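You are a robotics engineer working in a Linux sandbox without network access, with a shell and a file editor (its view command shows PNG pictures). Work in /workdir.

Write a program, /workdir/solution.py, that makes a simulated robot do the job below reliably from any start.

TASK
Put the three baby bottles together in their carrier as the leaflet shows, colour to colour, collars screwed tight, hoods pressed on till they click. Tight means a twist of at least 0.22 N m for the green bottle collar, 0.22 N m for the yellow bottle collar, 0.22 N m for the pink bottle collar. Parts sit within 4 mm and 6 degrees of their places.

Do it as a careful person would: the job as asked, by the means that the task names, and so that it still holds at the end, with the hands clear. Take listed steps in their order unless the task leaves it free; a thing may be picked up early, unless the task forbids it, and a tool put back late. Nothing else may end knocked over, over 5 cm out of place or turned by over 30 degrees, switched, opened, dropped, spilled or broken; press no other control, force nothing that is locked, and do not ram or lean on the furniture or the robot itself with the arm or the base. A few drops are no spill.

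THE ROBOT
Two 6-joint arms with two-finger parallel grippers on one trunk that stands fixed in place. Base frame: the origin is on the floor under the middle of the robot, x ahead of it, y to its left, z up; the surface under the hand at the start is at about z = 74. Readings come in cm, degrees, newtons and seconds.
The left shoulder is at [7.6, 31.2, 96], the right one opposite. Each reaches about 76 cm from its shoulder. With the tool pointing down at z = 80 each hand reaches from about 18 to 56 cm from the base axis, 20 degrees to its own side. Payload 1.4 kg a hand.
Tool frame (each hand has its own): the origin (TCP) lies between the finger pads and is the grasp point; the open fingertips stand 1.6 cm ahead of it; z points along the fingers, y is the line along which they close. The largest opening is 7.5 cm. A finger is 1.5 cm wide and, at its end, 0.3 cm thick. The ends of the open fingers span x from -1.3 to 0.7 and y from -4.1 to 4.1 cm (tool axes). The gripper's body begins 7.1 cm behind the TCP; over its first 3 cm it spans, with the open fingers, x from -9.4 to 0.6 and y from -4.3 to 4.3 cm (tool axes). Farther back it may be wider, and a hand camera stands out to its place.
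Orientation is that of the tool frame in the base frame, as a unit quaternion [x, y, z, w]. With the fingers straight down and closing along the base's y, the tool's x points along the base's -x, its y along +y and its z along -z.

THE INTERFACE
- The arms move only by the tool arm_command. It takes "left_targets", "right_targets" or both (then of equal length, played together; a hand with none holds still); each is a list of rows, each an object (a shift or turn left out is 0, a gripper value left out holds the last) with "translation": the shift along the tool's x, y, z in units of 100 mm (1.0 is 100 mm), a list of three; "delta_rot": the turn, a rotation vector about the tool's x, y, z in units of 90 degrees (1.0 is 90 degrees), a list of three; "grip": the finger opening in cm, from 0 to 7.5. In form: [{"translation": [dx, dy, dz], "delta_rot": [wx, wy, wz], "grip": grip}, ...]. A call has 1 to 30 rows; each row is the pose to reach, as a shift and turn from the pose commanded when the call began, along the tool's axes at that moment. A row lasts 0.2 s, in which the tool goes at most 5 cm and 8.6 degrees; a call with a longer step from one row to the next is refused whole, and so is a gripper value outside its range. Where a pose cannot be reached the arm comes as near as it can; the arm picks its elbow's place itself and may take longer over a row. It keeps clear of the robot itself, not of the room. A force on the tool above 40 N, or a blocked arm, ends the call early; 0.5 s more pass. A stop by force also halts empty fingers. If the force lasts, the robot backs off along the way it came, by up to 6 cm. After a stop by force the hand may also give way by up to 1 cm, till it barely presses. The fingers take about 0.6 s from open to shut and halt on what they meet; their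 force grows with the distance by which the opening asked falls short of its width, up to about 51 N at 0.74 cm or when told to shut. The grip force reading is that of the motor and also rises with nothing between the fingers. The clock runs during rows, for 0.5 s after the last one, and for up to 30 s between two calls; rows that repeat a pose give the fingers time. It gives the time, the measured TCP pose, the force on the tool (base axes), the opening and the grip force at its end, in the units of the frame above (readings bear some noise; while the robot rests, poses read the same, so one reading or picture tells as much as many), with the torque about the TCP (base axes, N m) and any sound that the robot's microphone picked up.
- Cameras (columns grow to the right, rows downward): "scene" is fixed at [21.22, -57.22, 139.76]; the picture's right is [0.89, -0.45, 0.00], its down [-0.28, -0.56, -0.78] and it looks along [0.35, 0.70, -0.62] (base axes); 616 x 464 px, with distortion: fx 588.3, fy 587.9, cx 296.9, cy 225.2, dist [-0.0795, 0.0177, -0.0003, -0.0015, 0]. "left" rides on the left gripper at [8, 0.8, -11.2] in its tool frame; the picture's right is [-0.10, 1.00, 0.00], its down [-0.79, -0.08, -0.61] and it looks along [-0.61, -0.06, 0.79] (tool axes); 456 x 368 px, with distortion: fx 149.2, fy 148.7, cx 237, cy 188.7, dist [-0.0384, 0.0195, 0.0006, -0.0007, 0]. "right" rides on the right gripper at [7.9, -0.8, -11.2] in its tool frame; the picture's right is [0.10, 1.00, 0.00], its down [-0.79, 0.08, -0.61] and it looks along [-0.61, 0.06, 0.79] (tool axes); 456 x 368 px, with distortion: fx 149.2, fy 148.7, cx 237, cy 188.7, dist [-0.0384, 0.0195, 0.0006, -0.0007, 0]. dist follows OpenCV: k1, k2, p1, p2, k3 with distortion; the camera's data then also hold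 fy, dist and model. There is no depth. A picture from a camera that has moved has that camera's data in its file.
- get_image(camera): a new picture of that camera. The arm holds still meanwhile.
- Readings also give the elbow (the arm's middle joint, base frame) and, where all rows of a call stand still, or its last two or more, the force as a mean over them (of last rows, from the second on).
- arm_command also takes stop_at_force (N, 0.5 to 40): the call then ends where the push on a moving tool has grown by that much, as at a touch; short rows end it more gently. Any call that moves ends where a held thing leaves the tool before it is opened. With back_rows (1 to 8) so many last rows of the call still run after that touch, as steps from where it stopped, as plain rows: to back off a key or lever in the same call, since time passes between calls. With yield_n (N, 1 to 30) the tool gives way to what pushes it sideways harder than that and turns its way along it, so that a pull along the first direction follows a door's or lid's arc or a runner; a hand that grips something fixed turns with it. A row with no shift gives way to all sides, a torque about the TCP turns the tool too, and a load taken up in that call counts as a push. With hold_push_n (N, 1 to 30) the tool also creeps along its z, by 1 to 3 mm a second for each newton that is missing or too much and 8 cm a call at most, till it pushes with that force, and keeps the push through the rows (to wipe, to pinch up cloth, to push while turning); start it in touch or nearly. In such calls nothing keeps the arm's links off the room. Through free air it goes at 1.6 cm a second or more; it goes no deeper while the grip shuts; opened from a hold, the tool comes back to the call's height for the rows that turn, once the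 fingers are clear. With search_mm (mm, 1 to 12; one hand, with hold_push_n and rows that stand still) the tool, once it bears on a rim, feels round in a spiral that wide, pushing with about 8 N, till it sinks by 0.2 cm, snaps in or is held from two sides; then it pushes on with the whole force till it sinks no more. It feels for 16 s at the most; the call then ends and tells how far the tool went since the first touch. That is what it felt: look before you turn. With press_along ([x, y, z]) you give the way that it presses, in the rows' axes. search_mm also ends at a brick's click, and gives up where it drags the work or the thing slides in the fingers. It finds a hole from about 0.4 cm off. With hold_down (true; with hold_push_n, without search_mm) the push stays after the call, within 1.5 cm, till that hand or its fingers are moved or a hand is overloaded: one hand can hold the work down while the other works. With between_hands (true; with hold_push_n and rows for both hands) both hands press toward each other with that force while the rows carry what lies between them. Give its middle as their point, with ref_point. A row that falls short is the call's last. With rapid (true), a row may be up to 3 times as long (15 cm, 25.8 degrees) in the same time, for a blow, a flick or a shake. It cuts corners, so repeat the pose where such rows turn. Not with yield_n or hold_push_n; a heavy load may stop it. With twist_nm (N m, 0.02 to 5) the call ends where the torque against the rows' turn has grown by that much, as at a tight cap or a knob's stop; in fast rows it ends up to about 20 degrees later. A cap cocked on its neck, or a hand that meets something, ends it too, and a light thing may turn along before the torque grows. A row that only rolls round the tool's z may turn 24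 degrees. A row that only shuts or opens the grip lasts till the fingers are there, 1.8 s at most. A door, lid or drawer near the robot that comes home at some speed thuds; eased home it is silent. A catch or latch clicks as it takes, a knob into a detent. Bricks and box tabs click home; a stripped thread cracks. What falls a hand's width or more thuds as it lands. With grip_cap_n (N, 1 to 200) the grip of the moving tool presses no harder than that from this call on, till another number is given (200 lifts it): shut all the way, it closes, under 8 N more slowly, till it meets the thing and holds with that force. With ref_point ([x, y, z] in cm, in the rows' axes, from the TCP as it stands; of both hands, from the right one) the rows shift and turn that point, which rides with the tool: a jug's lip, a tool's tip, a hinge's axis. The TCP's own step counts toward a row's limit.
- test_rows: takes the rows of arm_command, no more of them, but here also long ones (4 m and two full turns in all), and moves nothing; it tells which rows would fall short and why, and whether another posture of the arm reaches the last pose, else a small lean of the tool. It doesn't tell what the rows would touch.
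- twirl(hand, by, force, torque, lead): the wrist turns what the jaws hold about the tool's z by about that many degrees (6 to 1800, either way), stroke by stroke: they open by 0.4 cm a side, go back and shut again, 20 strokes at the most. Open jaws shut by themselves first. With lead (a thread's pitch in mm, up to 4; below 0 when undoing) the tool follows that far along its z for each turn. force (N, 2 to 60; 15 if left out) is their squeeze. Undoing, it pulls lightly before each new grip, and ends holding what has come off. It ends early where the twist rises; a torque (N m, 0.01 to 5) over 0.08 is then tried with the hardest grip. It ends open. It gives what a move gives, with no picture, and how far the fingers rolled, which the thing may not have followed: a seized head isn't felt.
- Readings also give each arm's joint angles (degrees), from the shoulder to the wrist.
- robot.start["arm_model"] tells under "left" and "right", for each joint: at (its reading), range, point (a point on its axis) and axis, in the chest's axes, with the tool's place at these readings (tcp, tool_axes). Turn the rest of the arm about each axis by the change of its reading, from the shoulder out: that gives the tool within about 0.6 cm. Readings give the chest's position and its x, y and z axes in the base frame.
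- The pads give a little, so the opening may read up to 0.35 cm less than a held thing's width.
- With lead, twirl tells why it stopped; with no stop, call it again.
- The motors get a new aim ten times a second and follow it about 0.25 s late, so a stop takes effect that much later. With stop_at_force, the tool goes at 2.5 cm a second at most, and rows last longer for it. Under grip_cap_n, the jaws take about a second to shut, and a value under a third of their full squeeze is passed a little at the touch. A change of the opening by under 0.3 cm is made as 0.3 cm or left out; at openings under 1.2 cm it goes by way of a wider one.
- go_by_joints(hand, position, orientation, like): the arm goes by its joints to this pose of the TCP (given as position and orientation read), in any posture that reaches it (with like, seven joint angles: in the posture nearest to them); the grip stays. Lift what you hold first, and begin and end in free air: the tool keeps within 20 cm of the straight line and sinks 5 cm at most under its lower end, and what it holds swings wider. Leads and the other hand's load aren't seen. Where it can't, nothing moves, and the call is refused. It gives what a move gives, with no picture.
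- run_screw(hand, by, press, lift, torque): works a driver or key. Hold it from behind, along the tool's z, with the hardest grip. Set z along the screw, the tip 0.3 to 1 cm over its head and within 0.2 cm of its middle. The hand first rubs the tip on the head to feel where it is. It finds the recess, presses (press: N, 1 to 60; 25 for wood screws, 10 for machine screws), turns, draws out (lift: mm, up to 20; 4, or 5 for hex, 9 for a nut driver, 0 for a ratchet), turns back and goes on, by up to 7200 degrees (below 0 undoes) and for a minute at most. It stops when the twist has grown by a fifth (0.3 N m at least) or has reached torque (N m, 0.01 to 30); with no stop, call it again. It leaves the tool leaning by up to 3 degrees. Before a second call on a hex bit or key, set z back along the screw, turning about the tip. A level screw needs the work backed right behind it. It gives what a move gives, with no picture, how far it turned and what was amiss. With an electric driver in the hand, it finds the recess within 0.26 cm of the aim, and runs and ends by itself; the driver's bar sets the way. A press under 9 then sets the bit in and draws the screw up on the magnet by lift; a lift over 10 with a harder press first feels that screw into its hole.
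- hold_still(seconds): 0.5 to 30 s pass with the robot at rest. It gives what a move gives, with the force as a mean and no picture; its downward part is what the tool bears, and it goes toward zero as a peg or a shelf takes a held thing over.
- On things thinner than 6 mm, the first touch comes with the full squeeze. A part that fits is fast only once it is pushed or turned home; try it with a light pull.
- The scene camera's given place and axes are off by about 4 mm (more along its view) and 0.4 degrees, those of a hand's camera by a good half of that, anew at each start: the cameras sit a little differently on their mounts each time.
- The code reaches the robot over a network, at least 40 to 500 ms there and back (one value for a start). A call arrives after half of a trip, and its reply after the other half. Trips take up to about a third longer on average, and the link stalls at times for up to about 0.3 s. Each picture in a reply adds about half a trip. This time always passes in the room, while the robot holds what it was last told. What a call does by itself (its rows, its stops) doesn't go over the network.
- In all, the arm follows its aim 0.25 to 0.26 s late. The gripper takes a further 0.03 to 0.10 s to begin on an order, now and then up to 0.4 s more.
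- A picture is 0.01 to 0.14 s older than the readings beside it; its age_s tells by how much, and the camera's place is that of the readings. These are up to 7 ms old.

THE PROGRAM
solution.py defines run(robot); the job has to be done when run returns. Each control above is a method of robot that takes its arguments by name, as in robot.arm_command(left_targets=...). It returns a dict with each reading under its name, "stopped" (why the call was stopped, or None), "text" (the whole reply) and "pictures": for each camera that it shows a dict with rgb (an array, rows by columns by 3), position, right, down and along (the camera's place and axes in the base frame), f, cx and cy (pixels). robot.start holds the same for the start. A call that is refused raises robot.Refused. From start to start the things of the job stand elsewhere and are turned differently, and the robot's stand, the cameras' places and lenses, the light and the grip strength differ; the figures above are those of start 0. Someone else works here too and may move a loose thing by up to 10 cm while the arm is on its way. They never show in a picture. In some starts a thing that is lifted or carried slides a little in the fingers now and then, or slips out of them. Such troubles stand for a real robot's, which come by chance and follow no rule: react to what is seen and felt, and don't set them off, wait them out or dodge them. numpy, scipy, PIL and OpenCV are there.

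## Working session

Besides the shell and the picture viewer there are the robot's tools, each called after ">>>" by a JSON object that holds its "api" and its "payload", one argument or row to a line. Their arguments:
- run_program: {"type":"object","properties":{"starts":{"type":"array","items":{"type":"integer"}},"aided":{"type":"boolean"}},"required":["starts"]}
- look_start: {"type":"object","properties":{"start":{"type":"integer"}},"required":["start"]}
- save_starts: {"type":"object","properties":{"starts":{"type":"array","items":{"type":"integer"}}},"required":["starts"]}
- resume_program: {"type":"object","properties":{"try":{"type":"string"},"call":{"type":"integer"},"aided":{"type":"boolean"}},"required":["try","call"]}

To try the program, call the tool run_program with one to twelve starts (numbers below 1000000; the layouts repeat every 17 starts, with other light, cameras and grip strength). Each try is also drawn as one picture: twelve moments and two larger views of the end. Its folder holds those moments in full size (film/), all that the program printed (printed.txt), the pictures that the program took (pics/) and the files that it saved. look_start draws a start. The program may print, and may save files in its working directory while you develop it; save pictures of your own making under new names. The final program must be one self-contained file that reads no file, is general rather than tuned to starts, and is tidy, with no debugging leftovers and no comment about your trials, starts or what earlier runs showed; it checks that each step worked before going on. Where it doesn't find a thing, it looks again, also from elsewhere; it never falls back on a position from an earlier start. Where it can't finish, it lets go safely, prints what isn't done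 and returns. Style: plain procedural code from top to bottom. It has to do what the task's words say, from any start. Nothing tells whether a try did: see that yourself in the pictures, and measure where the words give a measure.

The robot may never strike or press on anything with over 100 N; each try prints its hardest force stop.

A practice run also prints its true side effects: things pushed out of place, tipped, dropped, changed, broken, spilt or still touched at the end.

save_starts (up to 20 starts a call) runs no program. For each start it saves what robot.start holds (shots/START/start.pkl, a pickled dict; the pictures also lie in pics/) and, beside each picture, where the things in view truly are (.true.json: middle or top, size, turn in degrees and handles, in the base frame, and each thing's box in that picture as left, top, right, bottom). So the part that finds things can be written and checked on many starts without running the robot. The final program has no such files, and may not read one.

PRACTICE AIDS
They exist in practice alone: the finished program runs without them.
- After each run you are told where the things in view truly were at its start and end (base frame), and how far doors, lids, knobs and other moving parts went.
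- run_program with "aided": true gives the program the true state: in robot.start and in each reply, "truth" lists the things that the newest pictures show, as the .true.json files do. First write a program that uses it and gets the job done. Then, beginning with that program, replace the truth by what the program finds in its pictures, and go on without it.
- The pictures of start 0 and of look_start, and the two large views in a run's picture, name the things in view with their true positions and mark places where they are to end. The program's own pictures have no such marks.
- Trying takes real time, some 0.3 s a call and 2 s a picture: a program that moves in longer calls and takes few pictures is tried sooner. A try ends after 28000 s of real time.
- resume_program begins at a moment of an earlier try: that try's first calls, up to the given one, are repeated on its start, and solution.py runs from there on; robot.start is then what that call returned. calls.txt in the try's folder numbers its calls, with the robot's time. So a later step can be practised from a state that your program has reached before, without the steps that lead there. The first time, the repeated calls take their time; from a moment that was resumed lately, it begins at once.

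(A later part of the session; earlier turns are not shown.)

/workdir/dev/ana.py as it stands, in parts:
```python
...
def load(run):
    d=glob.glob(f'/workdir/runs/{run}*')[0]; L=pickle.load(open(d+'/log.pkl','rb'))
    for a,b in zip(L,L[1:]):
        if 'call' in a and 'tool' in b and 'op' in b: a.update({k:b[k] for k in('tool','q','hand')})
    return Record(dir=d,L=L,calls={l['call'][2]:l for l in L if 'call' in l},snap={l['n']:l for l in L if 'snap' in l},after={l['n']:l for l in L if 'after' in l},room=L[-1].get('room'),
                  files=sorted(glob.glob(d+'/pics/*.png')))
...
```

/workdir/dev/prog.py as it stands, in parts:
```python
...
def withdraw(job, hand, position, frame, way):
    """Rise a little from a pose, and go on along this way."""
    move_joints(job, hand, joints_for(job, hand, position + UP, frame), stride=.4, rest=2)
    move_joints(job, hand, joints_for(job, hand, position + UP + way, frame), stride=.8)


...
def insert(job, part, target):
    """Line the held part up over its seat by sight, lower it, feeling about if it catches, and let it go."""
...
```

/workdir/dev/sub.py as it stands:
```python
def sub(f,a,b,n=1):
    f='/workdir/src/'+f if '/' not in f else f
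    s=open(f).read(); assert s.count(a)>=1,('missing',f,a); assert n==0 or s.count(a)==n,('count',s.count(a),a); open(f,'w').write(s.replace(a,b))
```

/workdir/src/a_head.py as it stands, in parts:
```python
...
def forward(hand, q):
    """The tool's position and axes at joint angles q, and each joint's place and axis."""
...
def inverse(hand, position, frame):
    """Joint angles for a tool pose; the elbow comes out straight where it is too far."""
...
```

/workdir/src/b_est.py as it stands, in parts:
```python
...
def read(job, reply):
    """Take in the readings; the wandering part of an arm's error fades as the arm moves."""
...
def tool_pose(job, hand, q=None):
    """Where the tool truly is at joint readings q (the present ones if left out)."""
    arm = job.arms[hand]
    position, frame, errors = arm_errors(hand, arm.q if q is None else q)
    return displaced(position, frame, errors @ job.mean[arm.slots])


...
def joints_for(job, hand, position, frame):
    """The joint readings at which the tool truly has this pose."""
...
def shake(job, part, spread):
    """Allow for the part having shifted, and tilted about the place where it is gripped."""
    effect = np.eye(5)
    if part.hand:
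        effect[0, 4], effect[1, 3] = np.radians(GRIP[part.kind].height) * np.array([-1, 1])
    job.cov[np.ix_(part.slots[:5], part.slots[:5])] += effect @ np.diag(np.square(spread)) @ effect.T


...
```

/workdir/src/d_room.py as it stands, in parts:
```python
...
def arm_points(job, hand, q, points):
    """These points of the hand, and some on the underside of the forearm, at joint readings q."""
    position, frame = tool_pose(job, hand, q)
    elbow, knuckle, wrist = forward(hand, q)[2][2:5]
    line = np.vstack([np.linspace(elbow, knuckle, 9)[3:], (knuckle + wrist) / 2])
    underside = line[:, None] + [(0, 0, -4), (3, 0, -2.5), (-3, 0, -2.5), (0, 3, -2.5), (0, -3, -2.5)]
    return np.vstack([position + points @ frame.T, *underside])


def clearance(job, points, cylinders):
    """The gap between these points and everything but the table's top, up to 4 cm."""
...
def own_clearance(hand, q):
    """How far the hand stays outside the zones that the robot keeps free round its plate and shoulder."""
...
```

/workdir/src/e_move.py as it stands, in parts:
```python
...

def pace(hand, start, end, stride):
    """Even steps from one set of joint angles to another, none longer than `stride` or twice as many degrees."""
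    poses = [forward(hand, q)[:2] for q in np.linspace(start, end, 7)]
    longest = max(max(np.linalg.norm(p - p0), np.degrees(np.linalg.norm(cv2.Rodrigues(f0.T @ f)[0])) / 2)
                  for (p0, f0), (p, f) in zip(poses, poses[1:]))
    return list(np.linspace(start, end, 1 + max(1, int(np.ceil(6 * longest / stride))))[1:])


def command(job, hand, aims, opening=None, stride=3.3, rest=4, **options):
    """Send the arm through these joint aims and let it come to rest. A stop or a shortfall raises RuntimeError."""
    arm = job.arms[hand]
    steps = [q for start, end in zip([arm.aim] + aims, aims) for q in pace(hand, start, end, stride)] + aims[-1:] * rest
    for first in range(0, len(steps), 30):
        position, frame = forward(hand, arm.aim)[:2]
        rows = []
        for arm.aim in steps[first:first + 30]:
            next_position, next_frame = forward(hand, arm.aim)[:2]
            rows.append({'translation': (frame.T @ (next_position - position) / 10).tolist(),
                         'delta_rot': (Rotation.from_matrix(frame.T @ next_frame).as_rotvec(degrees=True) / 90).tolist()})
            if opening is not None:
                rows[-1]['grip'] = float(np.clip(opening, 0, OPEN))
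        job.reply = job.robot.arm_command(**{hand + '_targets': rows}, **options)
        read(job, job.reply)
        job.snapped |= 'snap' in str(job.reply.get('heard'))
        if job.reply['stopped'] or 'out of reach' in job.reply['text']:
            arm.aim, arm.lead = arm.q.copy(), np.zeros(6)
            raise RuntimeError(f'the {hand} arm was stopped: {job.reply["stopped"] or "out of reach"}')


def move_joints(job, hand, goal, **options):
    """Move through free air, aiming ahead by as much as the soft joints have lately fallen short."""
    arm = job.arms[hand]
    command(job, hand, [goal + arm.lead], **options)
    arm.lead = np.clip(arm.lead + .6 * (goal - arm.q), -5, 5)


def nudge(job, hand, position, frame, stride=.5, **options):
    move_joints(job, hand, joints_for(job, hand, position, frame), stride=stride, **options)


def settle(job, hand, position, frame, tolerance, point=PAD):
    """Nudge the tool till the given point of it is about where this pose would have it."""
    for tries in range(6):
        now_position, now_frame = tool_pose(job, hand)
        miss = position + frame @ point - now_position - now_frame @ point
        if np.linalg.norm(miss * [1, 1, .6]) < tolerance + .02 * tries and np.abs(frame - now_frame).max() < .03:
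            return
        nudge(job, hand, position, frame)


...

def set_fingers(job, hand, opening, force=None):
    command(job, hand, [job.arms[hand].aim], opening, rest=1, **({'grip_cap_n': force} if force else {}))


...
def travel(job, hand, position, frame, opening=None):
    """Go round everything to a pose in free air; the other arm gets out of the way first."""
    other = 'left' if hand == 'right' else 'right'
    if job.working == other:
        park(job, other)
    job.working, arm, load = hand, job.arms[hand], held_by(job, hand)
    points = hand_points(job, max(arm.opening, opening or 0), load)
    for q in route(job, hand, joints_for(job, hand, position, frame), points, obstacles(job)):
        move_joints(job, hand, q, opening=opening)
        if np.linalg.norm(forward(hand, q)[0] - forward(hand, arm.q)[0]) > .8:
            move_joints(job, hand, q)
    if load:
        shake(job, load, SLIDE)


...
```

```bash
cd /workdir; cat src/h_task.py; cat dev/wrap.py
```

```text
# ---------------------------------------------------------------- handling parts

def name(part):
    return f'the {part.colour} {part.kind}'


def confirm(job, hand, part, place):
    """Look, and make sure that the part shows and is still about at this place."""
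    look(job, hand)
    if part.fit < .35 and part.shown > .25:
        part.doubted = True
        raise RuntimeError(f'{name(part)} is not to be seen where it was')
    if np.linalg.norm(part_pose(job, part)[0] - place) > 1.5:
        raise RuntimeError(f'{name(part)} has moved')


def confirm_held(job, part):
    hand = part.hand
    if job.arms[hand].opening < GRIP[part.kind].width - .9:
        raise RuntimeError(f'{name(part)} is not in the fingers')


def take_hold(job, part, hand):
    """Take in that the fingers have shut on a part and centred it between them."""
    height = GRIP[part.kind].height
    hand_over(job, part, hand)
    shake(job, part, [.04, .3, .04, 2, 1])
    if part.kind == 'teat':
        job.mean[part.slots[5]] = .11
        loosen(job, part.slots[5:], [.05])
    foot, axes = own_pose(job, part)
    rows = np.zeros((2, len(job.mean)))
    rows[0, part.slots[[1, 3]]], rows[1, part.slots[3]] = (1, -np.radians(height)), -1
    pin(job, rows, [-(foot + height * axes[:, 2])[1], -np.degrees(axes[1, 2])], [.03, .7])
    part.over = None


def release(job, part, target):
    """Take in that a part has been let go, on its seat or on the table."""
    if target:
        restate(job, part, None, *seat_pose(job, part.kind, target), part_twists(job, target))
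    else:
        hand_over(job, part, None)
    shake(job, part, LET_GO)
    part.level, part.over = False, target


def stand_level(job, part, height):
    """Take in that a part stands upright at this height."""
    foot, axes = part_pose(job, part)
    twists = part_twists(job, part)
    rows = np.vstack([twists[2] + np.cross(twists[3:].T, foot)[:, 2], np.degrees(twists[3:5])])
    pin(job, rows, np.r_[height - foot[2], np.degrees(np.cross(axes[:, 2], UP)[:2])], STANDING[2:5])
    part.rest, part.level, part.over = height, True, None


def merge(job, part, target):
    """From now on a seated part counts as one with its bottle."""
    if part.kind == 'bottle':
        stand_level(job, part, TABLE + POCKET_FLOOR)
        part.pieces['ring'] = part.colour, -POCKET_FLOOR
        job.targets[part.colour], spent = part, target
    else:
        target.pieces[part.kind], spent = (part.colour, SEAT[part.kind].height), part
    job.parts = [other for other in job.parts if other is not spent]


def sink_collar(job, bottle, turned):
    bottle.pieces['collar'] = bottle.colour, SEAT['collar'].height - COLLAR_TRAVEL * ramp(turned, 0, COLLAR_TURN)
    shake(job, bottle, JOLTED)


def pick(job, part, stance):
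    """Take a part and lift it out."""
    hand, grip, place = stance.hand, GRIP[part.kind], part_pose(job, part)[0]

    def pose(height):
        foot, axes = part_pose(job, part)
        position, frame = pose_for(stance.hold, foot, axes[:, 2], stance.yaw)
        return position + height * stance.way, frame

    travel(job, hand, *pose(grip.lift), opening=grip.width + FINGER_ROOM)
    confirm(job, hand, part, place)
    settle(job, hand, *pose(grip.lift), .6)
    for height in (.6 * grip.lift, .5):
        nudge(job, hand, *pose(height), stop_at_force=20)
    confirm(job, hand, part, place)
    settle(job, hand, *pose(0), .13)
    position, frame = tool_pose(job, hand)
    set_fingers(job, hand, 0, grip.force)
    if abs(job.arms[hand].opening - grip.width) > .7:
        set_fingers(job, hand, grip.width + FINGER_ROOM)
        raise RuntimeError(f'the fingers missed {name(part)}')
    take_hold(job, part, hand)
    withdraw(job, hand, position, frame, (grip.lift - 1) * stance.way)
    look(job, hand)
    confirm_held(job, part)


def withdraw(job, hand, position, frame, way):
    """Rise a little from a pose, and go on along this way."""
    move_joints(job, hand, joints_for(job, hand, position + UP, frame), stride=.4, rest=2)
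    move_joints(job, hand, joints_for(job, hand, position + UP + way, frame), stride=.8)


def let_go(job, part, target):
    """Open the fingers, rise clear and look at how the part has come to rest."""
    hand = part.hand
    relax(job, hand)
    position, frame = tool_pose(job, hand)
    release(job, part, target)
    set_fingers(job, hand, GRIP[part.kind].width + 1.6)
    withdraw(job, hand, position, frame, 3.5 * UP)
    look(job, hand)


def set_down(job, part, spot):
    """Stand the held part on the table."""
    hand, grip = part.hand, GRIP[part.kind]
    stance = cheapest(stances(job, hand, actual_hold(job, part), spot, UP, grip.width + 1.6, obstacles(job), 3).values())
    if not stance:
        raise RuntimeError(f'there is no room to set {name(part)} down')
    travel(job, hand, *pose_for(actual_hold(job, part), spot + 3 * UP, UP, stance.yaw))
    look(job, hand)
    confirm_held(job, part)
    nudge(job, hand, *pose_for(actual_hold(job, part), spot + 1.5 * UP, UP, stance.yaw))
    lower(job, hand, *pose_for(actual_hold(job, part), spot, UP, stance.yaw), (.7, .2, -.2))
    part.relays += 1
    let_go(job, part, None)
    if angle_between(part_pose(job, part)[1][:, 2], UP) < 12:
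        stand_level(job, part, TABLE)


def insert(job, part, target):
    """Line the held part up over its seat by sight, lower it, feeling about if it catches, and let it go."""
    hand, seat, place = part.hand, SEAT[part.kind], part_pose(job, target)[0]
    stance = cheapest(stances(job, hand, actual_hold(job, part), *seat_pose(job, part.kind, target),
                              GRIP[part.kind].width + 1.6, obstacles(job, [target]), seat.hover).values())
    if not stance:
        part.spot = free_spots(job, part)[0]
        raise RuntimeError(f'{name(part)} can not be seated as it is held')

    def pose(above, shift=(0, 0)):
        position, frame = pose_for(actual_hold(job, part), *seat_pose(job, part.kind, target, above), stance.yaw)
        return position + np.cross(frame[:, 1], UP) * shift[0] + frame[:, 1] * shift[1], frame

    travel(job, hand, *pose(seat.hover))
    confirm(job, hand, target, place)
    confirm_held(job, part)
    settle(job, hand, *pose(seat.hover), .35, actual_hold(job, part)[0])
    look(job, 'scene')
    nudge(job, hand, *pose(seat.last + .3), stop_at_force=20)
    for shift in FEELS:
        confirm(job, hand, target, place)
        confirm_held(job, part)
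        settle(job, hand, *pose(seat.last, shift), seat.tolerance, actual_hold(job, part)[0])
        reached = lower(job, hand, *pose(0, shift), seat.steps)
        shake(job, target, JOLTED)
        if reached < seat.home:
            break
        shake(job, part, 2 * SLIDE)
        nudge(job, hand, *pose(seat.last))
    else:
        raise RuntimeError(f'{name(part)} catches on the way in')
    if part.kind == 'collar':
        press(job, hand, [tool_pose(job, hand)], 12)
    let_go(job, part, target)
    look(job, 'scene')
    foot, axis = seat_pose(job, part.kind, target)
    own_foot, own_axes = part_pose(job, part)
    miss = own_foot - foot
    if np.hypot(*miss[:2]) > .4 or abs(miss[2]) > .5 or angle_between(own_axes[:, 2], axis) > 5:
        raise RuntimeError(f'{name(part)} does not sit right')
    merge(job, part, target)


def screw(job, bottle):
    """Turn a collar in strokes till it is tight, pressing so that the bottle can't spin."""
    stroke, place = plan_stroke(job, bottle), part_pose(job, bottle)[0]
    hand, arm, width = stroke.hand, job.arms[stroke.hand], GRIP['collar'].width
    turned, twists, tight = 0, [], False

    def pose(angle, above=0):
        foot, axes = part_pose(job, bottle)
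        return pose_for(stroke.hold, foot + (bottle.pieces['collar'][1] + above) * axes[:, 2], axes[:, 2], stroke.yaw - angle)

    def sweep(start, end):
        return [pose(angle) for angle in np.linspace(start, end, 2 + int(abs(end - start) / 7.6))[1:]]

    travel(job, hand, *pose(0, 4), opening=width + 1.6)
    confirm(job, hand, bottle, place)
    settle(job, hand, *pose(0, 4), .4)
    for above in (2, .3):
        nudge(job, hand, *pose(0, above), stop_at_force=20)
    while not tight and turned < 2.5 * COLLAR_TURN:
        confirm(job, hand, bottle, place)
        settle(job, hand, *pose(0), .12)
        set_fingers(job, hand, 0, 40)
        if abs(arm.opening - width) > .5:
            break
        press(job, hand, [pose(0)], SCREW_PUSH)
        angle, lead = 0, arm.lead
        while angle < stroke.span and not tight:
            start, angle = angle, min(stroke.span, angle + 30)
            press(job, hand, sweep(start, angle), SCREW_PUSH, stride=4)
            twists.append(arm.torque[2])
            tight = twists[-1] - np.median(twists[:6]) > TIGHT_TWIST
        turned += angle
        relax(job, hand)
        set_fingers(job, hand, width + 1.6)
        sink_collar(job, bottle, COLLAR_TURN if tight else turned)
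        if not tight:
            command(job, hand, [joints_for(job, hand, *back) + lead for back in sweep(angle, 0)], stride=4)
    set_fingers(job, hand, width + 1.6)
    withdraw(job, hand, *tool_pose(job, hand), 3 * UP)
    if not tight:
        raise RuntimeError(f'the {bottle.colour} collar does not get tight')


def press_hood(job, bottle):
    """Press on the top of a hood with the shut fingers till it clicks."""
    top, place = PROFILE['hood'][-1, 1], part_pose(job, bottle)[0]
    options = []
    for hand in SIDE:
        for lean in LEANS:
            for option in stances(job, hand, usual_hold(top + .8, lean), *seat_pose(job, 'hood', bottle), 0, obstacles(job, [bottle]), 3).values():
                option.cost += 2 * lean_cost(lean)
                options.append(option)
    stance = cheapest(options)
    if not stance:
        raise RuntimeError(f'no hand can press the {bottle.colour} hood')
    hand = stance.hand

    def pose(above):
        return pose_for(stance.hold, *seat_pose(job, 'hood', bottle, above), stance.yaw)

    travel(job, hand, *pose(3))
    confirm(job, hand, bottle, place)
    set_fingers(job, hand, 0, 20)
    settle(job, hand, *pose(1), .15)
    job.snapped = False
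    lower(job, hand, *pose(0), (.3, -.2, -.7, -1.2))
    for force in range(12, 40, 5):
        if not job.snapped:
            press(job, hand, [pose(0)], force, rest=2)
    relax(job, hand)
    withdraw(job, hand, *tool_pose(job, hand), 2 * UP)
    shake(job, bottle, JOLTED)
    if not job.snapped:
        raise RuntimeError(f'the {bottle.colour} hood did not click')


def recover(job):
    """After trouble: note what has slipped out of a hand, and seek whatever is in doubt."""
    for hand in SIDE:
        load = held_by(job, hand)
        if load and job.arms[hand].opening < GRIP[load.kind].width - .9:
            hand_over(job, load, None)
            load.doubted, load.known, load.rest = True, False, TABLE
            set_fingers(job, hand, OPEN)
    doubted = [part for part in job.parts if part.doubted]
    if doubted:
        survey(job, doubted)
        for part in doubted:
            part.doubted = not part.known


def retry(job, action, *arguments):
    """Carry an action out, trying again after trouble. Returns whether it worked."""
    for _ in range(6):
        try:
            recover(job)
            action(job, *arguments)
            return True
        except RuntimeError as trouble:
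            print('Trouble:', trouble)
    return False


def fit_part(job, part, target):
    """Bring a part to its seat, by way of the table if one grip won't do."""
    while not part.hand or part.spot is not None:
        if not part.hand:
            stance, part.spot = plan_grip(job, part, target)
            pick(job, part, stance)
        if part.spot is not None:
            set_down(job, part, part.spot)
    insert(job, part, target)


def move_aside(job, part):
    if not part.hand:
        stance, part.spot = plan_grip(job, part, next(iter(job.targets.values())), aside=True)
        pick(job, part, stance)
    set_down(job, part, part.spot)


# ---------------------------------------------------------------- the job

def new_job(robot):
    job = Record(robot=robot, reply=robot.start, mean=np.zeros(0), cov=np.zeros((0, 0)), arms={}, cameras={}, parts=[],
                 posts=[], room=np.full(ROOM_SIZE, 99.), working=None, snapped=False)
    job.cameras['scene'] = add_unknowns(job, SCENE_CAMERA_SPREAD)
    for hand in SIDE:
        job.cameras[hand] = add_unknowns(job, HAND_CAMERA_SPREAD)
        job.arms[hand] = Record(slots=add_unknowns(job, ARM_SPREAD), q=np.zeros(6), lead=np.zeros(6))
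    for kind in ('ring',) + STEPS:
        for colour in {'vent': ['blue'] * 3, 'teat': ['white'] * 3}.get(kind, COLOURS):
            job.parts.append(Record(kind=kind, colour=colour, pieces={kind: (colour, 0)}, slots=add_unknowns(job, STANDING),
                                    rest=TABLE + STAND_FLOOR * (kind == 'vent'), known=False, level=True, doubted=False,
                                    hand=None, over=None, spot=None, relays=0, shown=0, fit=0))
    read(job, robot.start)
    for arm in job.arms.values():
        arm.aim = arm.q.copy()
    return job


def find_everything(job):
    """Survey the table, and note what else stands on it."""
    map_room(job, survey(job, job.parts))
    feet = {id(part): part_pose(job, part)[0] for part in job.parts if part.known}
    job.spread = ConvexHull([foot[:2] for foot in feet.values()]).equations
    job.posts = [(*feet[id(part)][:2], radius, TABLE + top) for part in job.parts if part.kind == 'vent' and part.known
                 for radius, top in ((4.5, 1), (1, 5.5))]
    rings = sorted((part for part in job.parts if part.kind == 'ring'), key=lambda ring: -feet[id(ring)][0])
    job.targets = {ring.colour: ring for ring in rings}


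def complete(job, kind, colour):
    """Carry out one step of the leaflet on one bottle. Returns whether it worked."""
    target = job.targets[colour]
    if kind == 'bottle':
        for part in job.parts:
            if part.kind in STEPS[2:] and not part.relays and will_be_blocked(job, part):
                retry(job, move_aside, part)
    choices = [part for part in job.parts if part.kind == kind and (part.colour == colour or part.colour not in COLOURS)]
    part = min(choices, key=lambda p: part_pose(job, p)[0][0])
    finish = {'collar': screw, 'hood': press_hood}.get(kind)
    return retry(job, fit_part, part, target) and (not finish or retry(job, finish, target))


def run(robot):
    job = new_job(robot)
    find_everything(job)
    for kind in STEPS:
        for colour in job.targets:
            if not complete(job, kind, colour):
                print(f'Not done: the {kind} of the {colour} bottle, and all that comes after it.')
                return
    park(job, job.working)
    print('All three bottles are put together.')
"""development wrapper: logs every call, and traces the program's functions"""
import sys,time,pickle,copy,traceback,os; sys.path.insert(0,'/workdir/dev')
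import numpy as np, prog
from prog import Record
import vis1
np.set_printoptions(precision=2,suppress=True,linewidth=220)
LOG=[]; ST=Record(job=None,truth=[],n=0,ctx=[],pic=None)
OUT=open('trace.txt','w')
def say(*a):
    print(ST.n,*a,file=OUT); OUT.flush()
class Proxy:
    def __init__(s,r): s.r=r; s.start=r.start; s.Refused=r.Refused
    def __getattr__(s,name):
        def f(**k):
            rep=getattr(s.r,name)(**k); ST.n+=1
            if rep.get('truth') is not None and name=='get_image': ST.truth=rep['truth']
            e={a:b for a,b in rep.items() if a!='pictures'}; e['call']=(name,k,ST.n); e['ctx']=list(ST.ctx)
            if ST.job is not None: e['aim']={h:a.aim.copy() for h,a in ST.job.arms.items()}
            e['pictures']={c:{a:b for a,b in p.items() if a!='rgb'} for c,p in rep['pictures'].items()}
            LOG.append(e)
            if rep.get('heard'): say('HEARD',rep['heard'])
            if name=='arm_command':
                h='left' if 'left_targets' in k else 'right'
                if rep['stopped'] or 'reach' in rep['text']: say('TEXT',[x for x in rep['text'].split('\n') if not x.startswith(('time_s','left_','right_','chest'))])
            return rep
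        return f
def snap(job):
    r=job.robot; job.robot=None; room=job.room; job.room=None
    try: return pickle.dumps(job)
    finally: job.robot=r; job.room=room
def tobj(kind,col,foot):
    T=[t for t in ST.truth if t['name'].split()[-1].replace('tube','vent')==kind and (kind in('vent','teat') or t['name'].startswith(col))]
    if kind=='ring':
        T=[o for o in vis1.truth_objs(ST.truth) if o['kind']=='ring' and o['col']==col]
        return (T[0]['base'],0) if T else None
    if not T: return None
    t=min(T,key=lambda t:np.linalg.norm(np.array(t['centre'])-foot)); return np.array(t['centre']),t['tilt']
HALF={'ring':0,'bottle':5.6,'vent':4.5,'teat':2.075,'collar':1.3,'hood':2.0}
def centre(job,p):
    f,a=prog.part_pose(job,p); return f+HALF[p.kind]*a[:,2],prog.angle_between(a[:,2],prog.UP)
def hook(name,pre=None,post=None,ctx=True):
    f=getattr(prog,name)
    def g(job,*a,**k):
        ST.job=job
        if pre: pre(job,*a,**k)
        if ctx: ST.ctx.append(name)
        try: r=f(job,*a,**k)
        except RuntimeError as e:
            if name in('fit_part','screw','press_hood','recover','move_aside'): say('TROUBLE',e)
            raise
        finally:
            if ctx: ST.ctx.pop()
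        if post: post(r,job,*a,**k)
        return r
    setattr(prog,name,g)
ST.focus=[]
def pre_look(job,cam): LOG.append({'snap':snap(job),'cam':cam,'n':ST.n+1})
def post_look(pic,job,cam):
    LOG.append({'after':snap(job),'cam':cam,'n':ST.n,'pose':(pic.eye,pic.axes)})
    out=[];E=[]
    for p in ST.focus:
        if not p.known: continue
        c,tl=centre(job,p); t=tobj(p.kind,p.colour,c)
        out.append(f'{p.kind}{"*" if p.hand else ""} {p.shown:.1f}/{p.fit:.2f} tilt {tl:.1f}'+(f'/{t[1]} e{c-t[0]}' if t else '')); E.append(c-t[0] if t else None)
    if len(E)==2 and all(e is not None for e in E): out.append(f'REL {E[0]-E[1]}')
    if len(ST.focus)==2 and 'insert' in ST.ctx and ST.focus[0].kind in prog.SEAT: out.append(f'off {prog.part_pose(job,ST.focus[0])[0]-prog.seat_pose(job,ST.focus[0].kind,ST.focus[1])[0]}')
    st=[f'{p.kind[0]}{p.colour[0]}:{p.fit:.1f}' for p in job.parts if p.known and p.shown>.4 and p.fit<.45]
    say('  look',cam,' | '.join(out),*(['stray']+st if st else []))
def focus(*p): ST.focus=list(p)
def lean_of(hold): return round(float(np.degrees(np.arctan2(-hold[1][0],-hold[1][2]))))
ST.depth=0
def oplog(name):
    f=getattr(prog,name)
    def g(job,*a):
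        if ST.depth==0: LOG.append({'op':name,'n':ST.n,'args':[('part',int(x.slots[0])) if isinstance(x,Record) else None if name=='read' else copy.deepcopy(x) for x in a],'ctx':list(ST.ctx),'focus':[int(p.slots[0]) for p in ST.focus]})
        ST.depth+=1
        try: return f(job,*a)
        finally: ST.depth-=1
    setattr(prog,name,g)
def install():
    for o in ('read','look','shake','take_hold','release','stand_level','merge','sink_collar','put_at','hand_over'): oplog(o)
    hook('look',pre_look,post_look,False)
    hook('fit_part',lambda j,p,t:say('FIT',p.colour,p.kind,'->',t.colour,'t',j.reply['time_s'],'cpu',round(time.process_time())))
    hook('plan_grip',None,lambda r,j,p,t,**k:say(' plan',r[0].hand,'lean',lean_of(r[0].hold),'yaw',r[0].yaw,'way',r[0].way,'cost',round(r[0].cost,1),'at',prog.part_pose(j,p)[0],'spot',r[1]))
    hook('pick',lambda j,p,s:focus(p),lambda r,j,p,s:say(' picked',j.arms[s.hand].opening))
    hook('insert',lambda j,p,t:(focus(p,t),say(' insert')))
    hook('set_down',lambda j,p,s:(focus(p),say(' set_down')))
    hook('screw',lambda j,b:(focus(b),say('SCREW',b.colour)))
    hook('plan_stroke',None,lambda r,j,b:say(' stroke',r.hand,'lean',lean_of(r.hold),'yaw',r.yaw,'span',r.span,'cost',round(r.cost,1)))
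    hook('press_hood',lambda j,b:(focus(b),say('PRESS',b.colour)))
    def pre_complete(job,kind,colour):
        say('STEP',kind,colour); room=job.room; LOG.append({'step':snap(job),'n':ST.n,'what':(kind,colour)})
    hook('complete',pre_complete,None,False)
    hook('move_aside',lambda j,p:say('ASIDE',p.colour,p.kind)); hook('recover'); hook('travel'); hook('let_go')
    hook('survey',lambda j,w:focus(),lambda r,j,w:say('SURVEY',[(p.kind[0]+p.colour[0],round(float(getattr(p,'score',0)),2)) for p in w]))
    hook('settle'); hook('lower',None,lambda r,j,h,*a:say('  lower reached',round(r,2),'F',j.arms[h].force))
    def post_cmd(r,job,h,*a,**k):
        LOG[-1]['tool']=prog.tool_pose(job,h); LOG[-1]['q']=job.arms[h].q.copy(); LOG[-1]['hand']=h
        if ST.ctx[-1:] in(['screw'],['press_hood']): say('   F',job.arms[h].force,'T',job.arms[h].torque,'op',job.arms[h].opening,'p',prog.tool_pose(job,h)[0])
    hook('command',None,post_cmd,False)
def run(robot):
    install()
    try: prog.run(Proxy(robot))
    except Exception: say(traceback.format_exc()); print(traceback.format_exc()[-900:])
    finally:
        say('END cpu',round(time.process_time())); LOG.append({'room':ST.job.room}); pickle.dump(LOG,open('log.pkl','wb'))

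def resume(robot,run_dir,n):
    import glob
    install(); L=pickle.load(open(glob.glob(f'/workdir/runs/{run_dir}*')[0]+'/log.pkl','rb'))
    l=[l for l in L if 'step' in l and l['n']==n][0]; job=pickle.loads(l['step']); job.room=L[-1]['room']; job.robot=Proxy(robot); ST.n=n; ST.job=job
    todo=[(k,c) for k in prog.STEPS for c in job.targets]
    try:
        for k,c in todo[todo.index(l['what']):]:
            if not prog.complete(job,k,c): print('not done',k,c); break
        else: prog.park(job,job.working); print('all done')
    except Exception: say(traceback.format_exc()); print(traceback.format_exc()[-900:])
    finally:
        say('END cpu',round(time.process_time())); LOG.append({'room':ST.job.room}); pickle.dump(LOG,open('log.pkl','wb'))
```

```bash
cd /workdir; grep -l "go_by_joints" runs/*/calls.txt | head; ls runs | tail -20; grep -h "TEXT" runs/035*/trace.txt | cut -c1-420; cat dev/raw.py; cat dev/plan_test.py; cat dev/survey_pics.py
```

```text
024_start4
025_start4
026_start4
027_start11
028_start11
029_start10
029_start15
029_start2
029_start3
029_start7
029_start9
030_start7
031_start7
032_start7
033_start7
034_start7
035_start13
035_start4
035_start7
035_start9
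186 TEXT ["left joints allow a turn about the tool's z of: [120.0, -110.0]", 'stops so far: 1, the hardest at 40 N', 'stopped in row 1 (left hand): the force on the tool passed its limit at 40 N (the readings are from after the stop); the commanded pose is now the measured one']
202 TEXT ['left hand out of reach, approached as far as the arm can: row 11 (row 11: joint 4 at its end (1 is at the shoulder); short by 0.3 cm and 2.0 degrees)', "left joints allow a turn about the tool's z of: [120.0, -110.0]", 'stops so far: 1, the hardest at 40 N']
300 TEXT ["left joints allow a turn about the tool's z of: [70.0, -160.0]", 'stops so far: 2, the hardest at 40 N', 'stopped in row 8 (left hand): the force on the tool passed its limit at 40 N (the readings are from after the stop); the commanded pose is now the measured one']
173 TEXT ["left joints allow a turn about the tool's z of: [110.0, -130.0]", 'stopped in row 8 (left hand): the held thing left the tool; the commanded pose is now the measured one']
import sys; sys.path.insert(0,'/workdir/dev')
from ana import *
R=load(sys.argv[1])
for n in range(int(sys.argv[2]),int(sys.argv[3])+1):
    l=R.calls[n]; nm,k,_=l['call']
    if nm!='arm_command': print(n,nm,k); continue
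    h='left' if 'left_targets' in k else 'right'; rows=k[h+'_targets']; o={a:b for a,b in k.items() if 'targets' not in a}
    print(n,l['ctx'][-1][:7],h[0],len(rows),'tr',10*np.array(rows[-1]['translation']),'rot',(90*np.array(rows[-1]['delta_rot'])).round(1),'g',rows[-1].get('grip'),o or '','t',l['time_s'],'p',l[h+'_position'],'F',l[h+'_wrist_force'],'op',l[h+'_opening'],l[h+'_grip_force'],l['stopped'] or '')
import sys,json,time; sys.path.insert(0,'/workdir/dev')
from ana import *
import wrap
def make(start):
    S=pickle.load(open(f'/workdir/shots/{start}/start.pkl','rb')); job=new_job(Record(start=S)); T={}
    for f in glob.glob(f'/workdir/shots/{start}/pics/*.true.json'):
        J=json.load(open(f)); J=J if isinstance(J,list) else J['things']
        for t in J: T[t['name'],tuple(t['centre'])]=t
    O=vis1.truth_objs(list(T.values()))
    for p in job.parts:
        o=next((o for o in O if o['kind']==p.kind and (p.kind in('vent','teat') or o['col']==p.colour) and not o.get('used')),None)
        if o is None: print('missing',p.kind,p.colour); continue
        o['used']=1; put_at(job,p,np.r_[o['base'][:2],p.rest],UP,STANDING)
    job.parts=[p for p in job.parts if p.known]
    L=[t for t in T.values() if 'leaflet' in t['name']]
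    if L:
        c=np.array(L[0]['centre']); n=turn([0,0,L[0]['yaw']+90])[:,0]; n=n*np.sign(n[0]); cells=np.dstack([*np.indices(ROOM_SIZE[:2]),np.zeros(ROOM_SIZE[:2])])+ROOM_CORNER
        d=(cells-c)[...,:2]@n[:2]+5.5; side=abs((cells-c)@np.cross(UP,n))<22
        job.room=ndimage.distance_transform_edt(np.arange(ROOM_SIZE[2])>=(np.clip(2.4*d,0,28)*side)[...,None])-.5
    prog.survey=lambda j,w:[]; prog.map_room=lambda j,p:None; find_everything(job); return job,bool(L)
def test(start):
    job,L=make(start); out=[]
    def relay(part,st,spot):
        put_at(job,part,spot,UP,STANDING); part.relays+=1; out.append(f'[{part.kind[0]}{part.colour[0]} {st.hand[0]}{wrap.lean_of(st.hold)}>{spot[0]:.0f},{spot[1]:.0f}]')
    for kind in STEPS:
        for colour in list(job.targets):
            target=job.targets[colour]
            if kind=='bottle':
                for p in job.parts:
                    if p.kind in STEPS[1:] and not p.relays and will_be_blocked(job,p):
                        try: st,spot=plan_grip(job,p,target,True); out.append('aside'); relay(p,st,spot)
                        except RuntimeError: out.append(f'!!BLOCKED {p.kind}{part_pose(job,p)[0][:2]}')
            ch=[p for p in job.parts if p.kind==kind and (p.colour==colour or p.colour not in COLOURS)]
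            if not ch: continue
            part=min(ch,key=lambda p:part_pose(job,p)[0][0])
            try:
                for i in range(3):
                    st,spot=plan_grip(job,part,target)
                    if spot is None: break
                    relay(part,st,spot)
                out.append(f'{kind[0]}{st.hand[0]}{wrap.lean_of(st.hold)}'+(f'({st.cost:.0f})' if st.cost>2.5 else ''))
            except RuntimeError: out.append(f'!!FAIL {kind}{part_pose(job,part)[0][:2]}')
            put_at(job,part,*seat_pose(job,kind,target),STANDING); merge(job,part,target)
            if kind=='collar':
                try: s=plan_stroke(job,target); out.append(f'S{s.hand[0]}{wrap.lean_of(s.hold)}/{s.span}')
                except RuntimeError: out.append('!!NOSTROKE')
    print(start,'L' if L else '-',' '.join(out),flush=True)
if __name__=='__main__':
    for s in sys.argv[1:]: test(int(s))
import sys; sys.path.insert(0,'/workdir/dev')
from ana import *
def survey_pics(run):
    R=load(run); ns=sorted(R.after)[:9]; P=[]
    for n in ns:
        job,l=job_at(R,n,'after'); P.append(take_picture(job,l['call'][1]['camera']))
    return R,job,P
```

```bash
cd /workdir; cat dev/ana.py; cat > /tmp/a.py <<'E'
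import sys; sys.path.insert(0,'/workdir/dev')
from ana import *
for run,a,b in (('035_start9',166,200),('035_start13',180,200)):
    R=load(run)
    for n in range(a,b):
        l=R.calls[n]
        if l['call'][0]!='arm_command': continue
        h='left' if 'left_targets' in l['call'][1] else 'right'
        q=inverse(h,np.array(l[h+'_position']),Rotation.from_quat(l[h+'_orientation']).as_matrix())
        print(n,l['ctx'][-1][:7],h[0],'aim-q',l['aim'][h]-q,'p',l[h+'_position'],'d',forward(h,l['aim'][h])[0]-l[h+'_position'],l['stopped'] or '')
E
python3 /tmp/a.py
```

```text
import sys,pickle,glob,os; sys.path.insert(0,'/workdir/dev')
from prog import *
import prog, vis0, vis1
np.set_printoptions(precision=2,suppress=True,linewidth=220)
def load(run):
    d=glob.glob(f'/workdir/runs/{run}*')[0]; L=pickle.load(open(d+'/log.pkl','rb'))
    for a,b in zip(L,L[1:]):
        if 'call' in a and 'tool' in b and 'op' in b: a.update({k:b[k] for k in('tool','q','hand')})
    return Record(dir=d,L=L,calls={l['call'][2]:l for l in L if 'call' in l},snap={l['n']:l for l in L if 'snap' in l},after={l['n']:l for l in L if 'after' in l},room=L[-1].get('room'),
                  files=sorted(glob.glob(d+'/pics/*.png')))
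def reply(R,n):
    l=dict(R.calls[n]); cam=l['call'][1]['camera']
    order=[k for k in sorted(R.calls) if R.calls[k]['call'][0]=='get_image']
    fs=[f for f in R.files if not os.path.basename(f).startswith('000_')]; f=fs[order.index(n)]; assert cam in f,(f,cam)
    l['pictures']={cam:dict(l['pictures'][cam],rgb=cv2.imread(f)[...,::-1].copy())}; return l
def job_at(R,n,which='snap'):
    job=pickle.loads((R.snap if which=='snap' else R.after)[n][which]); job.room=R.room; l=reply(R,n); job.robot=Record(get_image=lambda camera:l); return job,l
def crop(pic,S,centre,half,s,dots=True):
    u,v=project(pic,np.array(centre)); u0,v0=int(u)-half,int(v)-half
    M=np.array([[s,0,-(u0-.5)*s-.5],[0,s,-(v0-.5)*s-.5]],float)
    im=cv2.warpAffine(pic.image.astype(np.uint8),M,(int(2*half*s),)*2,flags=cv2.INTER_CUBIC)
    if dots:
      for x in S:
        for p,c,o in zip(project(pic,x.points),x.clarity,x.offset):
            q=M@np.r_[p,1]; cv2.circle(im,(int(round(q[0])),int(round(q[1]))),1,(255,255,255) if c>.5 and abs(o)<.5 else (0,0,255) if c<=.5 else (255,0,0) if o>0 else (0,255,255),-1)
    return im
def sightings(job,pic,reach=3):
    pic.eye,pic.axes,ct=camera_pose(job,pic); parts=[p for p in job.parts if p.known]; P=pieces_of(job,parts)
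    return [s for s in (measure_piece(job,pic,P,p,part_twists(job,p.part)-ct,reach) for p in P if p.kind!='ring' or len(p.part.pieces)==1) if s]
def view(run,ns,size=480,cols=4,half=None,dz=0,out='view/a.png',dots=True):
    R=load(run); ims=[]
    for n in ns:
        job,l=job_at(R,n,'after'); pic=take_picture(job,l['call'][1]['camera']); S=sightings(job,pic)
        c=tool_pose(job,job.working or 'left')[0]+[0,0,dz]; h=half or 60
        im=crop(pic,S,c,h,size/2/h,dots); cv2.putText(im,str(n),(5,20),0,.7,(255,255,255),2); ims.append(im)
    vis0.sheet(ims,cols,out)
if __name__=='__main__':
    a=sys.argv; view(a[1],[int(x) for x in a[4:]],half=int(a[2]),dz=float(a[3]))
167 pick l aim-q [ 0.06  0.26 -0.25 -0.07 -0.42 -0.5 ] p [38.22, 35.51, 88.32] d [ 0.16 -0.1  -0.05] 
168 pick l aim-q [-0.    0.33 -0.11 -0.16 -0.47 -0.65] p [38.32, 35.48, 85.2] d [ 0.09 -0.07 -0.15] 
170 settle l aim-q [-0.12  0.26  0.06 -0.51 -0.52 -0.65] p [38.19, 35.41, 84.57] d [ 0.14 -0.02 -0.18] 
171 pick l aim-q [-0.05  0.21 -0.2   0.14 -0.47 -0.59] p [38.29, 35.45, 84.43] d [ 0.04 -0.06 -0.04] 
172 pick l aim-q [ 0.03 -0.47  0.09  0.23 -0.36 -0.51] p [38.37, 35.46, 85.21] d [-0.05 -0.09  0.22] 
173 pick l aim-q [-0.12 -0.15 -0.35  0.66 -0.36 -0.41] p [38.31, 35.36, 90.42] d [-0.08 -0.02  0.24] stopped in row 8 (left hand): the held thing left the tool; the commanded pose is now the measured one
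174 recover l aim-q [ 0.02 -0.    0.   -0.    0.    0.02] p [38.31, 35.37, 90.42] d [ 0.   -0.01  0.  ] 
175 travel l aim-q [ 0.29 -0.46  0.32  0.22 -0.22  0.01] p [24.57, 44.4, 99.02] d [-0.09 -0.29  0.04] 
176 travel r aim-q [-0.06 -0.18  0.2  -0.65 -0.37 -0.29] p [23.46, -43.9, 99.12] d [ 0.19 -0.06 -0.05] 
178 travel l aim-q [ 0.16 -0.45  0.41  0.23 -0.37  0.08] p [24.55, 44.27, 99.09] d [-0.13 -0.31  0.  ] 
180 travel l aim-q [ 0.31 -0.2   0.3  -0.83 -0.1   0.63] p [36.15, 33.58, 100.1] d [ 0.24 -0.21  0.02] 
182 travel l aim-q [ 0.06  0.09  0.28 -0.02  0.63  0.68] p [41.25, 8.76, 100.45] d [-0.01  0.11 -0.2 ] 
184 travel l aim-q [-0.28 -0.18  0.22  0.07 -0.65 -0.88] p [29.19, 11.09, 99.86] d [-0.1   0.1   0.02] 
186 travel l aim-q [-0.31 -0.04  0.39 -0.63 -0.54 -0.72] p [24.27, 43.92, 99.15] d [ 0.08  0.08 -0.17] 
187 travel r aim-q [-0.05 -0.11  0.08 -0.39 -0.38 -0.09] p [23.61, -43.94, 99.07] d [ 0.15 -0.01 -0.02] 
189 travel r aim-q [-0.29 -0.06  0.06 -0.87 -0.14  0.16] p [35.56, -34.01, 99.88] d [ 0.32 -0.14  0.06] 
191 travel r aim-q [ 0.06 -0.46  0.86 -0.25  0.18  0.24] p [41.33, -10.57, 99.98] d [-0.21 -0.11 -0.11] 
193 travel r aim-q [-0.03 -0.99  0.6   0.25 -0.42 -0.63] p [29.18, -12.76, 99.74] d [-0.37 -0.18  0.28] 
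195 travel r aim-q [-0.07  0.27 -0.18 -0.55 -0.49 -0.56] p [23.13, -43.66, 99.24] d [ 0.31 -0.14 -0.06] 
196 travel l aim-q [-0.01  0.09  0.18 -0.66 -0.21  0.41] p [38.41, 35.9, 89.86] d [ 0.18 -0.06 -0.14] 
198 pick l aim-q [ 0.09 -0.02  0.3  -0.9   0.06  0.38] p [38.63, 35.47, 87.39] d [ 0.22 -0.03 -0.13] 
199 pick l aim-q [-0.05  0.28  0.12 -0.67  0.19  0.33] p [38.75, 35.38, 84.38] d [ 0.13  0.08 -0.21] 
181 settle l aim-q [ 0.11  0.16  0.06 -0.42  0.18  0.03] p [45.25, 24.42, 89.93] d [ 0.12 -0.05 -0.12] 
182 lower l aim-q [ 0.08  0.29 -0.09 -0.21  0.04 -0.13] p [45.26, 24.37, 88.5] d [ 0.09 -0.05 -0.15] 
183 lower l aim-q [ 0.03  0.78 -0.11 -0.52 -0.11 -0.31] p [45.17, 24.36, 87.67] d [ 0.16 -0.05 -0.45] 
184 let_go l aim-q [ 0.    0.54 -0.01 -0.48 -0.02 -0.13] p [45.18, 24.33, 87.69] d [ 0.13 -0.02 -0.34] 
185 let_go l aim-q [-0.04  0.63  0.02 -0.54  0.41 -0.34] p [45.16, 24.16, 87.76] d [ 0.15  0.15 -0.41] 
186 let_go l aim-q [-0.03 -0.07 -1.69  1.72  0.41 -0.46] p [45.11, 24.14, 87.61] d [0.22 0.15 0.76] stopped in row 1 (left hand): the force on the tool passed its limit at 40 N (the readings are from after the stop); the commanded pose is now the measured one
187 travel l aim-q [ 0.    0.2   0.16  0.2   0.46 -0.05] p [45.43, 24.22, 93.29] d [-0.15  0.16 -0.2 ] 
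189 pick l aim-q [ 0.06  0.29  0.32 -0.74 -0.09 -0.08] p [45.13, 24.7, 90.94] d [ 0.12 -0.08 -0.34] 
190 pick l aim-q [-0.01  0.49  0.14 -0.55 -0.27 -0.22] p [45.27, 24.57, 87.76] d [ 0.08 -0.07 -0.39] 
192 settle l aim-q [ 0.04  0.02  0.09 -0.48 -0.49 -0.14] p [45.13, 24.6, 86.87] d [ 0.13 -0.18 -0.05] 
193 settle l aim-q [ 0.01 -0.14  0.17 -0.43 -0.62 -0.2 ] p [45.23, 24.52, 86.97] d [ 0.09 -0.19  0.02] 
194 pick l aim-q [ 0.02 -0.22  0.41 -0.21 -0.19 -0.1 ] p [45.43, 24.38, 87.02] d [-0.11 -0.05 -0.03] 
195 pick l aim-q [ 0.01 -0.13 -0.12  0.29 -0.2  -0.09] p [45.38, 24.41, 87.78] d [-0.05 -0.05  0.14] 
196 pick l aim-q [ 0.18  0.05 -0.42  0.62  0.01  0.01] p [45.36, 24.55, 92.88] d [-0.09 -0.11  0.16] 
198 travel l aim-q [0.01 0.33 0.1  0.17 0.21 0.22] p [45.47, 24.25, 97.73] d [-0.09  0.05 -0.25] 
```

```bash
cd /workdir; cat > /tmp/e.py <<'E'
import sys; sys.path.insert(0,'/workdir/dev')
from sub import sub
f='src/e_move.py'
sub(f,'''    arm = job.arms[hand]
    steps = [q for start''','''    arm, aims = job.arms[hand], [np.clip(q, JOINT_RANGE[:, 0] + 1, JOINT_RANGE[:, 1] - 1) for q in aims]
    steps = [q for start''',1)
sub(f,'''        rows = []
        for arm.aim in steps[first:first + 30]:
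            next_position, next_frame = forward(hand, arm.aim)[:2]
''','''        rows = []
        for q in steps[first:first + 30]:
            next_position, next_frame = forward(hand, q)[:2]
''',1)
sub(f,'''        job.reply = job.robot.arm_command(**{hand + '_targets': rows}, **options)
        read(job, job.reply)
''','''        try:
            job.reply = job.robot.arm_command(**{hand + '_targets': rows}, **options)
        except job.robot.Refused as refusal:
            raise RuntimeError(f'the {hand} arm refused a move: {refusal}') from refusal
        read(job, job.reply)
        arm.aim, arm.shut = q, arm.shut if opening is None else opening == 0
''',1)
sub(f,'''    for tries in range(6):
        now_position, now_frame = tool_pose(job, hand)
        miss = position + frame @ point - now_position - now_frame @ point
        if np.linalg.norm(miss * [1, 1, .6]) < tolerance + .02 * tries and np.abs(frame - now_frame).max() < .03:
            return
        nudge(job, hand, position, frame)
''','''    def miss():
        now_position, now_frame = tool_pose(job, hand)
        shift = position + frame @ point - now_position - now_frame @ point
        return max(np.linalg.norm(shift * [1, 1, .6]), tolerance * np.abs(frame - now_frame).max() / .03)

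    for tries in range(6):
        if miss() < tolerance + .02 * tries:
            return
        nudge(job, hand, position, frame)
    if miss() > tolerance + .35:
        raise RuntimeError(f'the {hand} hand does not get into place')
''',1)
sub(f,'''def set_fingers(''','''def withdraw(job, hand, way):
    """Rise a little, and go on along this way."""
    position, frame = tool_pose(job, hand)
    move_joints(job, hand, joints_for(job, hand, position + UP, frame), stride=.4, rest=2)
    move_joints(job, hand, joints_for(job, hand, position + UP + way, frame), stride=.8)


def set_fingers(''',1)
sub(f,'''        position, frame = tool_pose(job, hand, q)
        lowest = (position + points @ frame.T)[:, 2].min()
        return min(clearance(job, points, cylinders, position, frame), lowest - TABLE, 3 * own_clearance(hand, q))
''','''        placed = arm_points(job, hand, q, points)
        return min(clearance(job, placed, cylinders), placed[:, 2].min() - TABLE, 3 * own_clearance(hand, q))
''',1)
sub(f,"shake(job, load, SLIDE)","shake(job, load, SLIDING / 6)",1)
sub(f,'''def pace(''','''PARKED = (24, 44, 99, 25, 5)        # x, y to the hand's own side, z, yaw and lean of an idle hand


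def pace(''',1)
E
python3 /tmp/e.py; cat dev/sub.py; git -C /workdir status 2>/dev/null | head -2; diff old/src_035/d_room.py src/d_room.py
```

```text
def sub(f,a,b,n=1):
    f='/workdir/src/'+f if '/' not in f else f
    s=open(f).read(); assert s.count(a)>=1,('missing',f,a); assert n==0 or s.count(a)==n,('count',s.count(a),a); open(f,'w').write(s.replace(a,b))
23,24c23
<     job.bare = wood / views > .4
<     table = ndimage.binary_opening(job.bare, np.ones((2, 2)))
---
>     table = ndimage.binary_opening(wood / views > .4, np.ones((2, 2)))
38c37
<     resting = [part for part in job.parts if part.known and not part.hand and not any(part is p for p in ignored)]
---
>     resting = [part for part in job.parts if part.known and not part.hand and part not in ignored]
58,60c57,67
< def clearance(job, points, cylinders, position, frame):
<     """The gap between the hand at this pose and everything but the table's top, up to 4 cm."""
<     points = position + points @ frame.T
---
> def arm_points(job, hand, q, points):
>     """These points of the hand, and some on the underside of the forearm, at joint readings q."""
>     position, frame = tool_pose(job, hand, q)
>     elbow, knuckle, wrist = forward(hand, q)[2][2:5]
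>     line = np.vstack([np.linspace(elbow, knuckle, 9)[3:], (knuckle + wrist) / 2])
>     underside = line[:, None] + [(0, 0, -4), (3, 0, -2.5), (-3, 0, -2.5), (0, 3, -2.5), (0, -3, -2.5)]
>     return np.vstack([position + points @ frame.T, *underside])
> 
> 
> def clearance(job, points, cylinders):
>     """The gap between these points and everything but the table's top, up to 4 cm."""
```

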